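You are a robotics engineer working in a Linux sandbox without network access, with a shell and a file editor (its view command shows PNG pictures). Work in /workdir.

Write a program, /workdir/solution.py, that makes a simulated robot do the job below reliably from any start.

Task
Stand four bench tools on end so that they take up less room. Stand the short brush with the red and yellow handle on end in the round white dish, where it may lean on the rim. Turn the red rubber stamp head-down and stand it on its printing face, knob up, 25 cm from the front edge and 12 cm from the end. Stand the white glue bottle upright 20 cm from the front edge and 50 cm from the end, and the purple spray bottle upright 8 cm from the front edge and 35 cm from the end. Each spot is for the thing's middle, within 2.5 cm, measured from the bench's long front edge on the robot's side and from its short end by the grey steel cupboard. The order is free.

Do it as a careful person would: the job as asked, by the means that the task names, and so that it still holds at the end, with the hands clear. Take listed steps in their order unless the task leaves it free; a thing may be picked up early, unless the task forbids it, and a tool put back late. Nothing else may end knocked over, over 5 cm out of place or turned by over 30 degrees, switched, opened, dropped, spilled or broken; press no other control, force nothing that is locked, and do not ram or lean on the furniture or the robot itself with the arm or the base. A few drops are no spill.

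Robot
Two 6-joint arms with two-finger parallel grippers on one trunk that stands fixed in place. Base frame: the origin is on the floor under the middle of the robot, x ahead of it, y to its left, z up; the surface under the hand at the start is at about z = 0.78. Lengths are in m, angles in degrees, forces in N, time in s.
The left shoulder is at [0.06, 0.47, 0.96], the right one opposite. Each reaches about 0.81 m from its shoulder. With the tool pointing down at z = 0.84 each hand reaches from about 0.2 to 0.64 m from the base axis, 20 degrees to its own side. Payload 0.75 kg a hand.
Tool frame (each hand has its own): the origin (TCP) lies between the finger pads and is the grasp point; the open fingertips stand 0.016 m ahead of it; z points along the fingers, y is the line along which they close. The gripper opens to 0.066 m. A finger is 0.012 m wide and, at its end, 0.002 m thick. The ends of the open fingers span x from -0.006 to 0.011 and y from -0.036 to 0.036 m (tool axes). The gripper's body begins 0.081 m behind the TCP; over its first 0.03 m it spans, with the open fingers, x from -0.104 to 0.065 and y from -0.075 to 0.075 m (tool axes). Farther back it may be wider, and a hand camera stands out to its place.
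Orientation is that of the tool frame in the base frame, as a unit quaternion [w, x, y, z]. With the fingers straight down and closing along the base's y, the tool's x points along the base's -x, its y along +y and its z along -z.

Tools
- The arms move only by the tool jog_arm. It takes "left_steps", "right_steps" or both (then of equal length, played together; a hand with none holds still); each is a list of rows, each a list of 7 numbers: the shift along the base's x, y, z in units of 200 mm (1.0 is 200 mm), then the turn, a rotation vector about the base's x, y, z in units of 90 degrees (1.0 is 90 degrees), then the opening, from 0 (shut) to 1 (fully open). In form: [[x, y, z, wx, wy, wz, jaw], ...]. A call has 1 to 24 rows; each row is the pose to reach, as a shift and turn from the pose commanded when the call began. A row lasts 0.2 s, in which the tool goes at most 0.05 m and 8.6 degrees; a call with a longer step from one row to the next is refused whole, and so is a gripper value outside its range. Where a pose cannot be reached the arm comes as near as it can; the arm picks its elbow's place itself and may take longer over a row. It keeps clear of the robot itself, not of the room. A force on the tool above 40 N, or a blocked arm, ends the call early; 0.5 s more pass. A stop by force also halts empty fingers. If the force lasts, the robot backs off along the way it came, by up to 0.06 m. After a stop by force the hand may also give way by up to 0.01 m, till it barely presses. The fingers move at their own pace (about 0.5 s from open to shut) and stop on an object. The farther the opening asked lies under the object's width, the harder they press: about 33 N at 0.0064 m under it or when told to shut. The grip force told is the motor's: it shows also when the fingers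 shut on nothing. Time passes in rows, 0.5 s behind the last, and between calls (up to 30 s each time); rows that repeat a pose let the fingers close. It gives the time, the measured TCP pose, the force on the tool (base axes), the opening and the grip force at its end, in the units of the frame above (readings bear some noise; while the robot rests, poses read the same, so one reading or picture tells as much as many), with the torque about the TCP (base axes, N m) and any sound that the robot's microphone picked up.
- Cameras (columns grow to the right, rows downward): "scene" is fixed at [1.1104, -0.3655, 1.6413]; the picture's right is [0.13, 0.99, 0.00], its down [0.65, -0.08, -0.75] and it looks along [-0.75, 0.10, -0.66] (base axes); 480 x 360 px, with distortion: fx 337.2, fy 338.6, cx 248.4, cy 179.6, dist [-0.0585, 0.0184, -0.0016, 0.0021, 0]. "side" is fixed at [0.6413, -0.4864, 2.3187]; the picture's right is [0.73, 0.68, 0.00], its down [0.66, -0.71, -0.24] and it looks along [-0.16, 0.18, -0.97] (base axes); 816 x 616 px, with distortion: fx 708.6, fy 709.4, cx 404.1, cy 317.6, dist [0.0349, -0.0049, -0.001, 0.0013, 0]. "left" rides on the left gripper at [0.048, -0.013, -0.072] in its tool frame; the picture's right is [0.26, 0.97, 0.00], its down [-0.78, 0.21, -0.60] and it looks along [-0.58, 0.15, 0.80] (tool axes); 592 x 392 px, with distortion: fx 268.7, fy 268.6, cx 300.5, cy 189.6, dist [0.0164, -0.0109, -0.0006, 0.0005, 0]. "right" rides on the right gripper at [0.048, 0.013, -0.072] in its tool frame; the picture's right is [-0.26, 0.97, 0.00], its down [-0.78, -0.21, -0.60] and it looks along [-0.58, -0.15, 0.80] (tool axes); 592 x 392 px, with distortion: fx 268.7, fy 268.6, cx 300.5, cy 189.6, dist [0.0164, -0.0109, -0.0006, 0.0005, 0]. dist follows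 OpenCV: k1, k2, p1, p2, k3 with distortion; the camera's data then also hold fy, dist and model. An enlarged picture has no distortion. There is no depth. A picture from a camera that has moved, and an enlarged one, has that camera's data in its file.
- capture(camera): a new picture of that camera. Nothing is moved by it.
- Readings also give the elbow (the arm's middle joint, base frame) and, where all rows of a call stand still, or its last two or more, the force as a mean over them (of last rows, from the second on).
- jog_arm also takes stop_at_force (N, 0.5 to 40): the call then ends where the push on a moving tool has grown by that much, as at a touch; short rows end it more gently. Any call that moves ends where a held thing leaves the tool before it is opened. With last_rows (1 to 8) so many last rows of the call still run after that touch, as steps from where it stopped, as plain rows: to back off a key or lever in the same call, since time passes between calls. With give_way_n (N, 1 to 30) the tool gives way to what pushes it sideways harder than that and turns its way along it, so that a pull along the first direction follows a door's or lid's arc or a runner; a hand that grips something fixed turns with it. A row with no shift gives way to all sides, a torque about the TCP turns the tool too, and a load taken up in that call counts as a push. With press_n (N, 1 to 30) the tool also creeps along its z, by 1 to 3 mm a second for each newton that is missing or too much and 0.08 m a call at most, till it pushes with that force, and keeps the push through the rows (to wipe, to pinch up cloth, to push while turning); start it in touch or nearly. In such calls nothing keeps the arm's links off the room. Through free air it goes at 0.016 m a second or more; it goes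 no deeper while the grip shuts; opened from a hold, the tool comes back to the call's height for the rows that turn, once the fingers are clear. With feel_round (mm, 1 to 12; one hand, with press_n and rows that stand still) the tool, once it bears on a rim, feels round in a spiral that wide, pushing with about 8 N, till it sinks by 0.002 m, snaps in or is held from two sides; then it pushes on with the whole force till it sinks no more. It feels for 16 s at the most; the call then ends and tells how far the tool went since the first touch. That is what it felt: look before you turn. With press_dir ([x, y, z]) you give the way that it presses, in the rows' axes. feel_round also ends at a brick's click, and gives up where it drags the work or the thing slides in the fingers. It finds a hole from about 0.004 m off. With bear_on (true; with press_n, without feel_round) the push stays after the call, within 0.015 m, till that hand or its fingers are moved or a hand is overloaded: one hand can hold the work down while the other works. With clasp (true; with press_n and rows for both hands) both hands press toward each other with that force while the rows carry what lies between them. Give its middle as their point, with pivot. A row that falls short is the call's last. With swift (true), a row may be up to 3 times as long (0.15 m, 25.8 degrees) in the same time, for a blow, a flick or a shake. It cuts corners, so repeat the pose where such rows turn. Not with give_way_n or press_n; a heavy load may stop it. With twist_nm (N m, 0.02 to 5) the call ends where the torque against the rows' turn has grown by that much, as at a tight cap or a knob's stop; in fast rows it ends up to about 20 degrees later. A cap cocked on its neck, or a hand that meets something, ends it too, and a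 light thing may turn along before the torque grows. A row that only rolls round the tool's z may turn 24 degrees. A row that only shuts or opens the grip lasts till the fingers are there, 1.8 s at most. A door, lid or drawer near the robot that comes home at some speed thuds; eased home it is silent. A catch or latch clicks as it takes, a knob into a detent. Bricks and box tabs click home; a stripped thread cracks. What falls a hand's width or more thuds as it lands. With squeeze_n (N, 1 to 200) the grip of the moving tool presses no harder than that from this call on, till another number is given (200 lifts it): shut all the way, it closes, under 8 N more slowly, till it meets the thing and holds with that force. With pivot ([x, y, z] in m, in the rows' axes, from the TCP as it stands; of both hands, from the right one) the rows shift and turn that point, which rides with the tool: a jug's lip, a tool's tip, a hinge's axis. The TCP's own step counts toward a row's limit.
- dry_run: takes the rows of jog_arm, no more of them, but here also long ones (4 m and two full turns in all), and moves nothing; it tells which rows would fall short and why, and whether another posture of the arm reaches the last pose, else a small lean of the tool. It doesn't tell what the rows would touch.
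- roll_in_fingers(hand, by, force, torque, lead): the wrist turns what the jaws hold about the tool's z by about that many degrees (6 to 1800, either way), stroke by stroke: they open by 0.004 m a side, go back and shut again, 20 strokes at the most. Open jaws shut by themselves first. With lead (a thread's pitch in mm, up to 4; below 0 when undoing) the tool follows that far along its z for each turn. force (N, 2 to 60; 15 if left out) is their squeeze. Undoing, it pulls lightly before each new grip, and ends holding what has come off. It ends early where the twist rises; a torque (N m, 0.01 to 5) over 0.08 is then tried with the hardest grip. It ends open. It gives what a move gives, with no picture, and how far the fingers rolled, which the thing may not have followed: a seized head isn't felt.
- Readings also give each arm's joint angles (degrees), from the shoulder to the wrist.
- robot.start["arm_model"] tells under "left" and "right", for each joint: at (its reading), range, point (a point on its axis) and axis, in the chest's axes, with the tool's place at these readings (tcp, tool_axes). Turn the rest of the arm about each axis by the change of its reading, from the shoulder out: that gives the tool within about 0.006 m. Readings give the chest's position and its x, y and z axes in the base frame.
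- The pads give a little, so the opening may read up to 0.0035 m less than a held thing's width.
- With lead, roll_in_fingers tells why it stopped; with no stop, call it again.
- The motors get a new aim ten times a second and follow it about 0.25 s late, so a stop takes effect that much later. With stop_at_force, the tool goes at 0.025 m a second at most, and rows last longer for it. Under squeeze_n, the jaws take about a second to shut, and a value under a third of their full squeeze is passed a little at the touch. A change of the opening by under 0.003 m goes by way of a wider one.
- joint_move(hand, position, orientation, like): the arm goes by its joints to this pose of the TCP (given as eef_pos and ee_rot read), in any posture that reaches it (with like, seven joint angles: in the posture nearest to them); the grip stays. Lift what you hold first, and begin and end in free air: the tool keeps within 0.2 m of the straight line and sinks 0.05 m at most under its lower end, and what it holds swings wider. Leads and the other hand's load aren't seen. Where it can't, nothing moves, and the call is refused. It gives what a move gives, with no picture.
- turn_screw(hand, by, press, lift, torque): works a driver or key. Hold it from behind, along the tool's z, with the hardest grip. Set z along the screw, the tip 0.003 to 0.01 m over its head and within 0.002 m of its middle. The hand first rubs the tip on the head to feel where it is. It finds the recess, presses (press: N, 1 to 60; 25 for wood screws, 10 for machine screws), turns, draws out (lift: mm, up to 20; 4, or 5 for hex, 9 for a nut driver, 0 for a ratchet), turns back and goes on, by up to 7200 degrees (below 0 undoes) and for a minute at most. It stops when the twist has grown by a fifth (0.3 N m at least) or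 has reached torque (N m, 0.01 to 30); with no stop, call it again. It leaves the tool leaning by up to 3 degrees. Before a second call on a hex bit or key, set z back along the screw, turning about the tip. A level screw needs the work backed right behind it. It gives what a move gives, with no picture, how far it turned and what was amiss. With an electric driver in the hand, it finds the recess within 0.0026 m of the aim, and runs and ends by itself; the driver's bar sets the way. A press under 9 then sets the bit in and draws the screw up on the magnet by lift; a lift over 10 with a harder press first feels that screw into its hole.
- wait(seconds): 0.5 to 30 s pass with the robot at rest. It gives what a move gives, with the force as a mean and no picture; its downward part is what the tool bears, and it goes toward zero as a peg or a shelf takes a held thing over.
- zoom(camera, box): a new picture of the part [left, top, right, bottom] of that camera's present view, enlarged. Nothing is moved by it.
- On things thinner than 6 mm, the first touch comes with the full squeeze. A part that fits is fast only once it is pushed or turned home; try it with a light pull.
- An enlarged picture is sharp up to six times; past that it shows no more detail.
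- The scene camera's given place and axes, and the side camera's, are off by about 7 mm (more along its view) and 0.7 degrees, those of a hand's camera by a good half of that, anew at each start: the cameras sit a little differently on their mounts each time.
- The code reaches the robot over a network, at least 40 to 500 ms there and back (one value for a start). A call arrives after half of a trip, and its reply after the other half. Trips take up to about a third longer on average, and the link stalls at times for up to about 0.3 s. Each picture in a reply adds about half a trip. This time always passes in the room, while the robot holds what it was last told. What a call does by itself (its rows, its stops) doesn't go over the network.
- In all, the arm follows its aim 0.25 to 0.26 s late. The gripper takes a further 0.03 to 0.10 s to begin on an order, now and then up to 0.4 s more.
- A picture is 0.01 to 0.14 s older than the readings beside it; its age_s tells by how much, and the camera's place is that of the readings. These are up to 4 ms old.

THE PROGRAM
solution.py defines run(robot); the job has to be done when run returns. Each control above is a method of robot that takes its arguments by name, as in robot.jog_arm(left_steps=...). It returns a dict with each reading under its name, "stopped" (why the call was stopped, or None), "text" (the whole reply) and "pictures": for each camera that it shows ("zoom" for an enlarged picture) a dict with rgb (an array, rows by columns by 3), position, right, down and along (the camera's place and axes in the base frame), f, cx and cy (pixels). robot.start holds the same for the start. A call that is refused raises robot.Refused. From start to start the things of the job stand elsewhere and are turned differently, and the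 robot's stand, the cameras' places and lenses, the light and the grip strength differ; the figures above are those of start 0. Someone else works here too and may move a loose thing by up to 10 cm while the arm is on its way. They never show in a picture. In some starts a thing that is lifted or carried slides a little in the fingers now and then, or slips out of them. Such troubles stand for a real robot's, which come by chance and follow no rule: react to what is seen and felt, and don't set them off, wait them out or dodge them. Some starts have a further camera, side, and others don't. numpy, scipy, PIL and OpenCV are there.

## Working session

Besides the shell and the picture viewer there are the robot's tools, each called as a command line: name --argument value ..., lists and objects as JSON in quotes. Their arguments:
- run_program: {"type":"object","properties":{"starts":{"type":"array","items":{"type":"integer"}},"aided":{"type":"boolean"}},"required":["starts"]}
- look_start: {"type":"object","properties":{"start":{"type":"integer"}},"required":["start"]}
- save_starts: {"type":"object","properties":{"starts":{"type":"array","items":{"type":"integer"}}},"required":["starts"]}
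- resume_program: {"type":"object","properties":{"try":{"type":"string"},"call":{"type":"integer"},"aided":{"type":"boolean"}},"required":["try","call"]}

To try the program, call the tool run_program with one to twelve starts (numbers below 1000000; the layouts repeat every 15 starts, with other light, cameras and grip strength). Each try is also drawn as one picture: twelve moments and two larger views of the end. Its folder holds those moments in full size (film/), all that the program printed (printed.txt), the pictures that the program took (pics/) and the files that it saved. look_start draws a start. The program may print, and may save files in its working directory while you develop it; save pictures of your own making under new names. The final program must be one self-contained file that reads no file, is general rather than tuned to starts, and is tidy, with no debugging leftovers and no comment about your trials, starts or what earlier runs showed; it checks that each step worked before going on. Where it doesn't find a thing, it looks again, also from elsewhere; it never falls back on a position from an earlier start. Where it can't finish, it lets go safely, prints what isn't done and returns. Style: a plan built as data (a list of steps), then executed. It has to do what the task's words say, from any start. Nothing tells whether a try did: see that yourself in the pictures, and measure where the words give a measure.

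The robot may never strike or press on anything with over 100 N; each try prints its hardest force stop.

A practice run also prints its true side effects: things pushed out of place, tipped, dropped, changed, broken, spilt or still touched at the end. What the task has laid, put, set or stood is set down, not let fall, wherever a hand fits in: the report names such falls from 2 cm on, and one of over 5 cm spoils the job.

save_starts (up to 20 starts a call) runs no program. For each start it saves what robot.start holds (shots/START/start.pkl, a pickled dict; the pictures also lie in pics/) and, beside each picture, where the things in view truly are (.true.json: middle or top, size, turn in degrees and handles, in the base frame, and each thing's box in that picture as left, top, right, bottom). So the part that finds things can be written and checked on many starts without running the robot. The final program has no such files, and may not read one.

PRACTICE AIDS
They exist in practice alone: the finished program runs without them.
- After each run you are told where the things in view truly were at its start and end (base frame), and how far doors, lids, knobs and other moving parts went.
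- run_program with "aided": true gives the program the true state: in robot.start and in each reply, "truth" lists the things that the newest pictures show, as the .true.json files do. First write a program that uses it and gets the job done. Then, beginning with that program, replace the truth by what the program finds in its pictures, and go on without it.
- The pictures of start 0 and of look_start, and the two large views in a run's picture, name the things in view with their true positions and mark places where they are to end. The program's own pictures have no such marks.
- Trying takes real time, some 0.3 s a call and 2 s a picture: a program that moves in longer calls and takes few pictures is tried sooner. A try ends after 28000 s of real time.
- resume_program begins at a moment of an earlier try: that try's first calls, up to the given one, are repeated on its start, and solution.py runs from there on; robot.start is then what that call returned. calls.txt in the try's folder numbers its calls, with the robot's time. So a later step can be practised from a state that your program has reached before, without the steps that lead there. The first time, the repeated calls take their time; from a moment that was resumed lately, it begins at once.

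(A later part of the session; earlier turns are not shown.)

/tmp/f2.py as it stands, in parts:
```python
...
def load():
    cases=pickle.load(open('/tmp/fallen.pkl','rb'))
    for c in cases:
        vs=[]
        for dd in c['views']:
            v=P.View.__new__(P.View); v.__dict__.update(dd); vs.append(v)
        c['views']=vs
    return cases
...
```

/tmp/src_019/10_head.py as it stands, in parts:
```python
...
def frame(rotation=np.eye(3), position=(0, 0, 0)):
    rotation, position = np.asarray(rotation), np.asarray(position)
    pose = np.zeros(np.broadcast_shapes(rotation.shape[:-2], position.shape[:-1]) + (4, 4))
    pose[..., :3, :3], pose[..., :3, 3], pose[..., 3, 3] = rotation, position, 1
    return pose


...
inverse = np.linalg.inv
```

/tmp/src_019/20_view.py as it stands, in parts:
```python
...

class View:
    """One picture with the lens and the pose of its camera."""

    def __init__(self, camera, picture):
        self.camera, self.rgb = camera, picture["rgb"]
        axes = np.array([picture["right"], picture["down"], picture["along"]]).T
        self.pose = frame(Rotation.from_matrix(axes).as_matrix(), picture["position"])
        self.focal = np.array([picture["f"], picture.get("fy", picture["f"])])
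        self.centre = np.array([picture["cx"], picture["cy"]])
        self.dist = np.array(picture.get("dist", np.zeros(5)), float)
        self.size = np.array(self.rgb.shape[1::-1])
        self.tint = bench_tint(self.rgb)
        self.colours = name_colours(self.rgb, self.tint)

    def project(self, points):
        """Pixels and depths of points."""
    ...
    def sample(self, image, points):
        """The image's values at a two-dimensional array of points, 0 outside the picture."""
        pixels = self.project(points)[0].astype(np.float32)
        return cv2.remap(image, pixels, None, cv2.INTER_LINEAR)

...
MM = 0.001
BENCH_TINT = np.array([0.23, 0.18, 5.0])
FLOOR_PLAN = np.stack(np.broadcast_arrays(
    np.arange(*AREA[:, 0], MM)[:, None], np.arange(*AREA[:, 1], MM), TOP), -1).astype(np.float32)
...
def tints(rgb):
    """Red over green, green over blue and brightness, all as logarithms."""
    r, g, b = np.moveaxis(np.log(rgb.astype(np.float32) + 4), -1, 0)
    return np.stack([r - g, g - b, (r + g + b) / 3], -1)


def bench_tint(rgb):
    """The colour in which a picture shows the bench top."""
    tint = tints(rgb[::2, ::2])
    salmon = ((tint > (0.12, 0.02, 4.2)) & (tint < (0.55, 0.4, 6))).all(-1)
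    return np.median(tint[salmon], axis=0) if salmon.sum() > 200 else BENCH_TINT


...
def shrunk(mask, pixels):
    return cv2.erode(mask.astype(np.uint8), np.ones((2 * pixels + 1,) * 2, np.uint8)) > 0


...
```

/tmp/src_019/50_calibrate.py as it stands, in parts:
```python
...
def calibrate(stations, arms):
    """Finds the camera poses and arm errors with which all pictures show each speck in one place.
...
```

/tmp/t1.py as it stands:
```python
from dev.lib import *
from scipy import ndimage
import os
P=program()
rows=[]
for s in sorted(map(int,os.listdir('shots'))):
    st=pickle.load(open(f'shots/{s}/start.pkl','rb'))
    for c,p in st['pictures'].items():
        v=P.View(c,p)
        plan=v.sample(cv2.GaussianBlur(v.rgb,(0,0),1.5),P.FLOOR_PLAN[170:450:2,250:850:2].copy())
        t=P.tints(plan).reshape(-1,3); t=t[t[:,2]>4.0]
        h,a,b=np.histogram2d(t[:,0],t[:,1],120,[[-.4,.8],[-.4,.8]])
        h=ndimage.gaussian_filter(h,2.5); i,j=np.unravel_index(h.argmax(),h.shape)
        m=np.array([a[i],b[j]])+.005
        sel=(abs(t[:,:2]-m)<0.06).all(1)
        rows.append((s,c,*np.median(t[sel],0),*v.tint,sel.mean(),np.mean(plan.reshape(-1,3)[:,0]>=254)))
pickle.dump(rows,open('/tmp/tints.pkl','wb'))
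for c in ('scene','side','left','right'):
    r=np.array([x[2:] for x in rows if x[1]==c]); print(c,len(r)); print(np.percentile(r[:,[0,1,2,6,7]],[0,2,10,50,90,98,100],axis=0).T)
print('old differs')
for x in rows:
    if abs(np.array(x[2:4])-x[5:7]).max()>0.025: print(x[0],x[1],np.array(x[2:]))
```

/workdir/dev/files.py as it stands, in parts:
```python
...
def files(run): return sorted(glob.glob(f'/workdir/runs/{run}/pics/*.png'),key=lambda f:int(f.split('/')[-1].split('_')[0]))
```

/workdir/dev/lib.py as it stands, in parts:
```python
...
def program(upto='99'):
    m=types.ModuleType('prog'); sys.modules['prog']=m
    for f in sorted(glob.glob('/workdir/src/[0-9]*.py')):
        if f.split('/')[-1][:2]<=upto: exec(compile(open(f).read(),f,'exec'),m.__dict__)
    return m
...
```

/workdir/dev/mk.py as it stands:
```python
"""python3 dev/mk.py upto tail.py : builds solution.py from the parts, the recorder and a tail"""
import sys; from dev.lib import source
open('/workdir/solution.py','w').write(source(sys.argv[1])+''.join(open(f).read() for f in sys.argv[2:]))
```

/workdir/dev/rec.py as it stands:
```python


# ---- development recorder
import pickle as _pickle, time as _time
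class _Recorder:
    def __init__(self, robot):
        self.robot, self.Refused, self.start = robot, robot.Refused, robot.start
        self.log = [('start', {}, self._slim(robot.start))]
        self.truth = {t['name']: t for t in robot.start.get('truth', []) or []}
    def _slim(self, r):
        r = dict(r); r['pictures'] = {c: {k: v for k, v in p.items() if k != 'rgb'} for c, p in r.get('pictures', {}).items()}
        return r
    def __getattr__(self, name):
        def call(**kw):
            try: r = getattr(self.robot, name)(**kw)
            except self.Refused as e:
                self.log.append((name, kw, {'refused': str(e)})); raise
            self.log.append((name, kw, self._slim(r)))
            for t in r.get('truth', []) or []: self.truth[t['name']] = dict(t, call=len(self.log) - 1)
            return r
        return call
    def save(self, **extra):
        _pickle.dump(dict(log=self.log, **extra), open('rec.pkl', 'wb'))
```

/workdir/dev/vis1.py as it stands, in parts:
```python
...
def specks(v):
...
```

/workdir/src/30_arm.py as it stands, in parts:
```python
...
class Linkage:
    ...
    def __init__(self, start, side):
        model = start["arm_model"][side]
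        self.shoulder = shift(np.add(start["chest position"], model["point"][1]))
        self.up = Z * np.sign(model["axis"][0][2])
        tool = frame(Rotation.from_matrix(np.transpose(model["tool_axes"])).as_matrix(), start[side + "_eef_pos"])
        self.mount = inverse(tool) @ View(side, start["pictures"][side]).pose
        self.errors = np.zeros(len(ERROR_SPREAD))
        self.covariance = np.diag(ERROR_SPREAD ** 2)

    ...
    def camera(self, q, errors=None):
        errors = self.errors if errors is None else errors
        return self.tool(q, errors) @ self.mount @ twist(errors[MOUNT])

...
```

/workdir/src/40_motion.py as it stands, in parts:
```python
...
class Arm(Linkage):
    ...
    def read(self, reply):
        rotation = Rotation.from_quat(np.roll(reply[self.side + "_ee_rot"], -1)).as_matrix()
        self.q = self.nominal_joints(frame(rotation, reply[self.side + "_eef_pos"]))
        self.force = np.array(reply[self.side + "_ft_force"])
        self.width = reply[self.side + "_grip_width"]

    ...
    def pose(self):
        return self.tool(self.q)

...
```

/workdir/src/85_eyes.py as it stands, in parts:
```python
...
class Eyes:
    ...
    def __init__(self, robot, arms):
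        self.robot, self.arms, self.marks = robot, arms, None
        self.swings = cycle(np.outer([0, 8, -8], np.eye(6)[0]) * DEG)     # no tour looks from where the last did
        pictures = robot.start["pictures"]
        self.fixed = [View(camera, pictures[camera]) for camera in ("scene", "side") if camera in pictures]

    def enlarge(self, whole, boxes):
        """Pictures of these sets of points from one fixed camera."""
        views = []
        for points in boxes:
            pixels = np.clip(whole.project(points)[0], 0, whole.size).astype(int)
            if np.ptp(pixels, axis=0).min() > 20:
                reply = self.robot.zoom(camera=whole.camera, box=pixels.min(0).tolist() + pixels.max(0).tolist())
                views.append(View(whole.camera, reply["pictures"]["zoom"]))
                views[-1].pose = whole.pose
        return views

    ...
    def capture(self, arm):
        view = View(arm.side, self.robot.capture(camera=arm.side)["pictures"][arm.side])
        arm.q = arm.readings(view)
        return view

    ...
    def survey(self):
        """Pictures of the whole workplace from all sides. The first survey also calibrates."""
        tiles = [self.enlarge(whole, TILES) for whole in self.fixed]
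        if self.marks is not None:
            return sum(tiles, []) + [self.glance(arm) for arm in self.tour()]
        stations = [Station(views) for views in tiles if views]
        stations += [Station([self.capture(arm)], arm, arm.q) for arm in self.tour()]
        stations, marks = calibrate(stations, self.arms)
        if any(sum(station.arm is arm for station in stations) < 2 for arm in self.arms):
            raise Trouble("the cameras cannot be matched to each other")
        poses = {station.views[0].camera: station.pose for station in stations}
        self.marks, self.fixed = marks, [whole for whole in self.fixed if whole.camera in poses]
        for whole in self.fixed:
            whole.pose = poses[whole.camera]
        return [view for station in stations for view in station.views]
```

```bash
cd /workdir; python3 - < /tmp/t1.py
```

```text
scene 135
[[0.018 0.143 0.191 0.235 0.286 0.307 0.345]
 [0.006 0.09  0.123 0.178 0.23  0.266 0.285]
 [4.526 4.827 4.886 4.986 5.122 5.197 5.237]
 [0.471 0.505 0.566 0.648 0.735 0.766 0.775]
 [0.    0.    0.    0.    0.002 0.013 0.015]]
side 135
[[0.15  0.172 0.204 0.239 0.279 0.296 0.327]
 [0.074 0.108 0.129 0.182 0.235 0.271 0.285]
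 [4.765 4.811 4.889 4.984 5.119 5.205 5.256]
 [0.467 0.51  0.577 0.664 0.77  0.803 0.821]
 [0.    0.    0.    0.    0.001 0.016 0.226]]
left 135
[[-0.012  0.173  0.193  0.241  0.285  0.344  0.389]
 [-0.008  0.09   0.125  0.183  0.238  0.281  0.303]
 [ 4.766  4.855  4.939  5.077  5.261  5.316  5.39 ]
 [ 0.362  0.463  0.578  0.682  0.763  0.808  0.866]
 [ 0.     0.     0.     0.     0.03   0.1    0.158]]
right 135
[[0.126 0.186 0.207 0.243 0.286 0.308 0.346]
 [0.094 0.108 0.128 0.191 0.238 0.269 0.317]
 [4.64  4.722 4.8   4.941 5.105 5.188 5.231]
 [0.639 0.656 0.698 0.771 0.832 0.865 0.87 ]
 [0.    0.    0.    0.    0.    0.018 0.037]]
old differs
13 left [-0.012 -0.008  5.307  0.209  0.113  5.258  0.388  0.036]
55 scene [0.018 0.006 5.104 0.165 0.241 5.092 0.775 0.   ]
2068 left [0.136 0.219 5.39  0.219 0.228 5.322 0.362 0.158]
```

```bash
cd /workdir; python3 - <<'EOF'
from dev.lib import *
from dev.files import *
P=program()
p=pic('runs/019_start55/pics/007_zoom.png'); im=p['rgb']
for (x,y) in [(120,100),(200,180),(280,250),(400,330),(370,290),(330,20)]: print(im[y,x],P.tints(im[y-2:y+3,x-2:x+3]).mean((0,1)))
for c in ('scene','side','left','right'):
    print(c,json.load(open(f'runs/019_start55/pics/000_{c}.json')).keys())
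ims=[pickle.load(open(f'shots/{s}/start.pkl','rb'))['pictures'][c]['rgb'] for s,c in ((55,'scene'),(55,'side'),(13,'left'),(2068,'left'))]
cv2.imwrite('v/a.png',np.vstack([np.hstack([cv2.resize(i,(480,360)) for i in ims[:2]]),np.hstack([cv2.resize(i,(480,360)) for i in ims[2:]])])[:,:,::-1])
EOF
```

```text
[164 159 157] [0.025 0.011 5.097]
[169 169 172] [-0.001 -0.014  5.155]
[176 171 168] [0.028 0.012 5.17 ]
[160 157 156] [0.02  0.007 5.086]
[174 215 243] [-0.211 -0.117  5.34 ]
[46 61 74] [-0.258 -0.186  4.145]
scene dict_keys(['position', 'right', 'down', 'along', 'f', 'cx', 'cy', 'fy', 'dist', 'model', 'age_s'])
side dict_keys(['position', 'right', 'down', 'along', 'f', 'cx', 'cy', 'fy', 'dist', 'model', 'age_s'])
left dict_keys(['position', 'right', 'down', 'along', 'f', 'cx', 'cy', 'fy', 'dist', 'model', 'age_s'])
right dict_keys(['position', 'right', 'down', 'along', 'f', 'cx', 'cy', 'fy', 'dist', 'model', 'age_s'])
```

View /workdir/v/a.png

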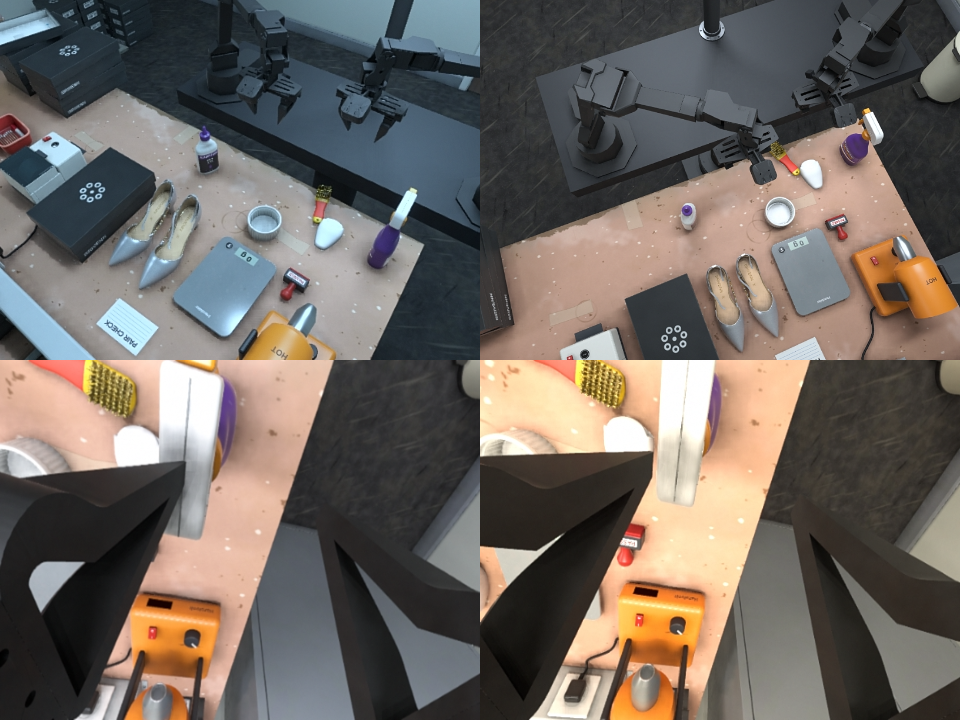

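```bash
cd /workdir; cat > /tmp/t2.py <<'EOF'
from dev.lib import *
from dev.files import *
from scipy import ndimage
import random,time
P=program(); tints=P.tints
def new(rgb,k=10):
    tint = tints(cv2.blur(rgb, (3, 3))[::2, ::2]).reshape(-1, 3)
    tint = tint[tint[:, 2] > 4.2]
    tally, levels, _ = np.histogram2d(tint[:, 0], tint[:, 1], 70, [(-0.2, 0.5)] * 2)
    tally = ndimage.gaussian_filter(tally, 2, mode="constant")
    peaks = tally * (tally == ndimage.maximum_filter(tally, 15)) * np.exp(k * levels[:-1, None])
    mode = levels[list(np.unravel_index(peaks.argmax(), peaks.shape))]
    off=tint[:, :2]-mode
    sel=((off>(-0.11,-0.15))&(off<(0.3,0.22))).all(1)
    return np.median(tint[sel],axis=0) if sel.sum()>200 else P.BENCH_TINT
fs=[f for r in sorted(glob.glob('runs/01[89]_*')) if '55' not in r for f in files(r.split('/')[1]) if '/000_' not in f]
random.seed(0); fs=random.sample(fs,min(1500,len(fs))); print(len(fs))
for k in (6,10,14):
  for cast in ((0,0),(-.23,-.18),(.12,.1)):
    errs=[]
    for f in fs:
        rgb=cv2.imread(f)[:,:,::-1].copy(); old=P.bench_tint(rgb)
        g=np.exp([cast[0],0,-cast[1]]); g/=max(g.max(),1)**0.7
        im=np.clip((rgb+4.)*g-4,0,255).astype(np.uint8)
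        errs.append(new(im,k)[:2]-cast-old[:2])
    e=abs(np.array(errs)).max(1); print(k,cast,np.percentile(e,[50,90,99]),(e>0.04).sum(),[fs[i][14:] for i in np.argsort(-e)[:2]],flush=True)
EOF
time python3 - < /tmp/t2.py
```

```text
1500
6 (0, 0) [0.    0.002 0.238] 30 ['018_start44/pics/161_right.png', '018_start44/pics/158_right.png']
6 (-0.23, -0.18) [0.002 0.004 0.01 ] 9 ['018_start44/pics/158_right.png', '018_start44/pics/161_right.png']
6 (0.12, 0.1) [0.001 0.003 0.237] 29 ['018_start44/pics/158_right.png', '018_start44/pics/161_right.png']
10 (0, 0) [0.    0.002 0.219] 18 ['018_start44/pics/158_right.png', '018_start44/pics/161_right.png']
10 (-0.23, -0.18) [0.002 0.004 0.248] 19 ['019_start54/pics/137_right.png', '019_start54/pics/125_right.png']
10 (0.12, 0.1) [0.001 0.003 0.218] 18 ['018_start44/pics/158_right.png', '018_start44/pics/161_right.png']
14 (0, 0) [0.    0.002 0.008] 10 ['018_start44/pics/158_right.png', '018_start44/pics/161_right.png']
14 (-0.23, -0.18) [0.002 0.006 0.6  ] 131 ['018_start49/pics/064_left.png', '018_start44/pics/350_left.png']
14 (0.12, 0.1) [0.001 0.003 0.008] 9 ['018_start44/pics/158_right.png', '018_start44/pics/161_right.png']
real	9m19.872s
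user	8m6.125s
sys	0m8.068s
```

```bash
cd /workdir; python3 - <<'EOF'
from dev.sub import sub
sub('src/20_view.py',[
('''class View:
    """One picture with the lens and the pose of its camera."""

    def __init__(self, camera, picture):
        self.camera, self.rgb = camera, picture["rgb"]
        axes = np.array([picture["right"], picture["down"], picture["along"]]).T
        self.pose = frame(Rotation.from_matrix(axes).as_matrix(), picture["position"])
''','''def camera_pose(picture):
    axes = np.array([picture["right"], picture["down"], picture["along"]]).T
    return frame(Rotation.from_matrix(axes).as_matrix(), picture["position"])


class View:
    """One picture with the lens and the pose of its camera."""

    def __init__(self, camera, picture, usual_tint=None):
        """Without the tint in which the camera usually shows the bench, it has to be a wide view."""
        self.camera, self.rgb, self.pose = camera, picture["rgb"], camera_pose(picture)
'''),
("""        self.tint = bench_tint(self.rgb)
""","""        self.tint = bench_tint(self.rgb, commonest_tint(self.rgb) if usual_tint is None else usual_tint)
"""),
("""BENCH_TINT = np.array([0.23, 0.18, 5.0])
""",""),
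('''def bench_tint(rgb):
    """The colour in which a picture shows the bench top."""
    tint = tints(rgb[::2, ::2])
    salmon = ((tint > (0.12, 0.02, 4.2)) & (tint < (0.55, 0.4, 6))).all(-1)
    return np.median(tint[salmon], axis=0) if salmon.sum() > 200 else BENCH_TINT
''','''def light_tints(rgb):
    tint = tints(rgb[::2, ::2]).reshape(-1, 3)
    return tint[tint[:, 2] > 4.2]


def commonest_tint(rgb):
    """The bench's tint in a wide view, whatever the camera's cast: it is common, and redder than the greys."""
    tint = light_tints(cv2.blur(rgb, (3, 3)))
    tally, levels, _ = np.histogram2d(tint[:, 0], tint[:, 1], 80, [(-0.25, 0.55)] * 2)
    tally = ndimage.gaussian_filter(tally, 2, mode="constant")
    peaks = tally * (tally == ndimage.maximum_filter(tally, 15)) * np.exp(7 * levels[:-1, None])
    return np.r_[levels[list(np.unravel_index(peaks.argmax(), peaks.shape))], 5]


def bench_tint(rgb, usual):
    """The colour in which a picture shows the bench top."""
    tint = light_tints(rgb)
    near = cv2.inRange(tint[None, :, :2] - usual[:2], (-0.11, -0.16), (0.3, 0.22)) if len(tint) else []
    return np.median(tint[near[0] > 0], axis=0) if np.count_nonzero(near) > 200 else usual
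'''),
])
s=open('src/20_view.py').read()
s=s.replace('''    near = cv2.inRange(tint[None, :, :2] - usual[:2], (-0.11, -0.16), (0.3, 0.22)) if len(tint) else []
    return np.median(tint[near[0] > 0], axis=0) if np.count_nonzero(near) > 200 else usual
''','''    off = tint[:, :2] - usual[:2]
    near = ((off > (-0.11, -0.16)) & (off < (0.3, 0.22))).all(1)
    return np.median(tint[near], axis=0) if near.sum() > 200 else usual
''')
open('src/20_view.py','w').write(s)
sub('src/30_arm.py',[("""inverse(tool) @ View(side, start["pictures"][side]).pose""","""inverse(tool) @ camera_pose(start["pictures"][side])""")])
sub('src/85_eyes.py',[
("""        self.robot, self.arms, self.marks = robot, arms, None
""","""        self.robot, self.arms, self.marks, self.tints = robot, arms, None, {}
"""),
("""View(whole.camera, reply["pictures"]["zoom"]))""","""View(whole.camera, reply["pictures"]["zoom"], whole.tint))"""),
("""        view = View(arm.side, self.robot.capture(camera=arm.side)["pictures"][arm.side])
""","""        view = View(arm.side, self.robot.capture(camera=arm.side)["pictures"][arm.side], self.tints.get(arm.side))
"""),
("""        poses = {station.views[0].camera: station.pose for station in stations}
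        self.marks, self.fixed = marks, [whole for whole in self.fixed if whole.camera in poses]
        for whole in self.fixed:
            whole.pose = poses[whole.camera]
""","""        samples = {station.views[0].camera: station.views[0] for station in stations}
        self.marks, self.tints = marks, {camera: view.tint for camera, view in samples.items()}
        self.fixed = [whole for whole in self.fixed if whole.camera in samples]
        for whole in self.fixed:
            whole.pose = samples[whole.camera].pose
"""),
("""        stations, marks = calibrate(stations, self.arms)
""","""        stations, marks = calibrate([station for station in stations if len(station.specks.signs) > 20], self.arms)
"""),
])
EOF
cat > /tmp/t3.py <<'EOF'
from dev.lib import *
from dev.files import *
import os
P=program()
old={(r[0],r[1]):np.array(r[2:5]) for r in pickle.load(open('/tmp/tints.pkl','rb'))}
def old_tint(rgb):
    tint = P.tints(rgb[::2, ::2]); salmon = ((tint > (0.12, 0.02, 4.2)) & (tint < (0.55, 0.4, 6))).all(-1)
    return np.median(tint[salmon], axis=0)
items=[]
for s in sorted(map(int,os.listdir('shots'))):
    st=pickle.load(open(f'shots/{s}/start.pkl','rb'))
    for c in ('scene','side'): items.append((f'{s}{c}',st['pictures'][c]['rgb'],old[s,c]))
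for r in sorted(glob.glob('runs/01[6789]_*')):
    fs=[f for f in files(r.split('/')[1]) if '/000_' not in f and 'zoom' not in f][:10]
    for f in fs[::2]:
        rgb=cv2.imread(f)[:,:,::-1].copy(); items.append((f[14:],rgb,old_tint(rgb)))
print(len(items))
for cast in ((0,0),(-.23,-.18),(.15,.12)):
    errs=[]
    g=np.exp([cast[0],0,-cast[1]]); g/=max(g.max(),1)**0.7
    lut=np.clip((np.arange(256)[:,None]+4.)*g-4,0,255).round().astype(np.uint8)[None]
    for n,rgb,o in items:
        im=cv2.LUT(rgb,lut); errs.append(P.bench_tint(im,P.commonest_tint(im))[:2]-cast-o[:2])
    e=abs(np.array(errs)).max(1); print(cast,np.percentile(e,[50,90,99]),(e>0.04).sum(),[(items[i][0],round(e[i],2)) for i in np.argsort(-e)[:4]],flush=True)
EOF
time python3 - < /tmp/t3.py
```

```text
420
(0, 0) [0.003 0.008 0.013] 0 [('016_start15/pics/050_right.png', np.float64(0.03)), ('017_start15/pics/050_right.png', np.float64(0.03)), ('016_start15/pics/042_right.png', np.float64(0.02)), ('017_start15/pics/042_right.png', np.float64(0.02))]
(-0.23, -0.18) [0.003 0.008 0.014] 0 [('016_start15/pics/050_right.png', np.float64(0.03)), ('017_start15/pics/050_right.png', np.float64(0.03)), ('016_start15/pics/042_right.png', np.float64(0.02)), ('017_start15/pics/042_right.png', np.float64(0.02))]
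(0.15, 0.12) [0.003 0.008 0.02 ] 0 [('016_start15/pics/050_right.png', np.float64(0.03)), ('017_start15/pics/050_right.png', np.float64(0.03)), ('016_start15/pics/042_right.png', np.float64(0.02)), ('017_start15/pics/042_right.png', np.float64(0.02))]
real	0m24.108s
user	0m20.376s
sys	0m1.487s
```

```bash
cd /workdir; cat > /tmp/t4.py <<'EOF'
from dev.lib import *
from dev.files import *
import os
P=program()
print([ (f[-12:-9],tuple(P.View('x',pic(f)).tint.round(2).tolist())) for f in files('019_start55') if 'zoom' in f and pic(f)['rgb'].shape[1]==480][::4])
rows=[]
for s in sorted(map(int,os.listdir('shots'))):
    st=pickle.load(open(f'shots/{s}/start.pkl','rb'))
    for c,p in st['pictures'].items():
        v=P.View(c,p); g=v.rgb[...,1].astype(np.float32)
        b=P.shrunk(v.colours==P.BENCH,3)
        noise=np.median(abs(g-cv2.blur(g,(3,3)))[b]) if b.any() else 0
        g1=cv2.GaussianBlur(g,(0,0),.6); g2=cv2.GaussianBlur(g,(0,0),2.5)
        gr=lambda x: np.percentile(np.hypot(cv2.Sobel(x,-1,1,0),cv2.Sobel(x,-1,0,1)),99.7)
        rows.append((s,c,*v.tint,noise,gr(g1)/gr(g2),(v.rgb[...,0][b]>=254).mean() if b.any() else 0,np.linalg.norm(v.pose[:3,3]-(0.4,0,0.78))/v.focal[0]*1000,v.pose[2,3]))
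for c in ('scene','side','left','right'):
    R=[x for x in rows if x[1]==c]; r=np.array([x[2:] for x in R])
    for k,n in enumerate('rg gb bright noise sharp sat mm/px z'.split()):
        if c in('left','right') and k>5: continue
        o=np.argsort(r[:,k]); print(c,n,'med %.2f'%np.median(r[:,k]),'low',[(R[i][0],round(float(r[i,k]),2)) for i in o[:2]],'high',[(R[i][0],round(float(r[i,k]),2)) for i in o[-2:]])
EOF
time python3 - < /tmp/t4.py
```

```text
[('007', (0.019999999552965164, 0.009999999776482582, 5.099999904632568)), ('060', (0.019999999552965164, 0.009999999776482582, 5.119999885559082)), ('110', (0.019999999552965164, 0.009999999776482582, 5.130000114440918)), ('200', (0.019999999552965164, 0.009999999776482582, 5.099999904632568)), ('244', (0.019999999552965164, 0.009999999776482582, 5.119999885559082)), ('288', (0.019999999552965164, 0.009999999776482582, 5.130000114440918))]
scene rg med 0.24 low [(55, 0.03), (2063, 0.14)] high [(32, 0.34), (3003, 0.35)]
scene gb med 0.18 low [(55, 0.01), (2063, 0.07)] high [(22, 0.28), (2067, 0.28)]
scene bright med 4.98 low [(15, 4.53), (2071, 4.82)] high [(28, 5.21), (24, 5.22)]
scene noise med 0.67 low [(11, 0.56), (15, 0.56)] high [(2065, 0.89), (2016, 0.89)]
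scene sharp med 2.53 low [(2019, 2.17), (2062, 2.2)] high [(2, 3.0), (2016, 3.1)]
scene sat med 0.00 low [(1, 0.0), (2, 0.0)] high [(2065, 0.01), (24, 0.01)]
scene mm/px med 3.33 low [(16, 2.19), (2051, 2.24)] high [(567890, 4.52), (30, 4.89)]
scene z med 1.69 low [(2047, 1.47), (2067, 1.47)] high [(7, 2.07), (33, 2.11)]
side rg med 0.24 low [(2086, 0.15), (2058, 0.18)] high [(2081, 0.31), (30, 0.33)]
side gb med 0.19 low [(19, 0.09), (2011, 0.11)] high [(30, 0.28), (890123, 0.29)]
side bright med 4.96 low [(15, 4.75), (2064, 4.8)] high [(31, 5.21), (6006, 5.23)]
side noise med 0.56 low [(0, 0.56), (1, 0.56)] high [(2070, 0.67), (2039, 0.67)]
side sharp med 2.68 low [(2016, 2.37), (2069, 2.38)] high [(2011, 3.14), (2041, 3.16)]
side sat med 0.00 low [(0, 0.0), (1, 0.0)] high [(31, 0.19), (6006, 0.25)]
side mm/px med 2.15 low [(2019, 1.7), (2073, 1.72)] high [(2067, 3.13), (2050, 3.23)]
side z med 2.02 low [(2057, 1.94), (2073, 1.94)] high [(2028, 2.34), (678901, 2.34)]
left rg med 0.24 low [(2018, 0.17), (19, 0.17)] high [(2060, 0.37), (2056, 0.39)]
left gb med 0.19 low [(19, 0.06), (29, 0.08)] high [(2060, 0.29), (6006, 0.3)]
left bright med 5.06 low [(2059, 4.75), (2064, 4.82)] high [(2031, 5.33), (9009, 5.33)]
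left noise med 0.56 low [(15, 0.44), (22, 0.44)] high [(2016, 0.67), (2075, 0.67)]
left sharp med 2.30 low [(2059, 1.81), (890123, 1.86)] high [(2028, 2.76), (2067, 2.78)]
left sat med 0.00 low [(6, 0.0), (5, 0.0)] high [(9009, 0.39), (2068, 0.61)]
right rg med 0.23 low [(15, 0.12), (2058, 0.16)] high [(2082, 0.3), (2080, 0.34)]
right gb med 0.19 low [(29, 0.09), (13, 0.09)] high [(2073, 0.27), (2080, 0.32)]
right bright med 4.94 low [(2082, 4.65), (2028, 4.66)] high [(2086, 5.23), (24, 5.24)]
right noise med 0.56 low [(3, 0.44), (2, 0.44)] high [(123456, 0.67), (890123, 0.67)]
right sharp med 2.35 low [(2064, 1.9), (12, 1.91)] high [(2048, 2.79), (2044, 2.81)]
right sat med 0.00 low [(0, 0.0), (1, 0.0)] high [(24, 0.03), (2083, 0.16)]
real	0m27.967s
user	0m27.770s
sys	0m0.615s
```

```bash
cd /workdir; python3 dev/mk.py 99 dev/rec.py dev/trace.py; python3 -c "
import ast;ast.parse(open('solution.py').read())"
```

```text
(no output)
```

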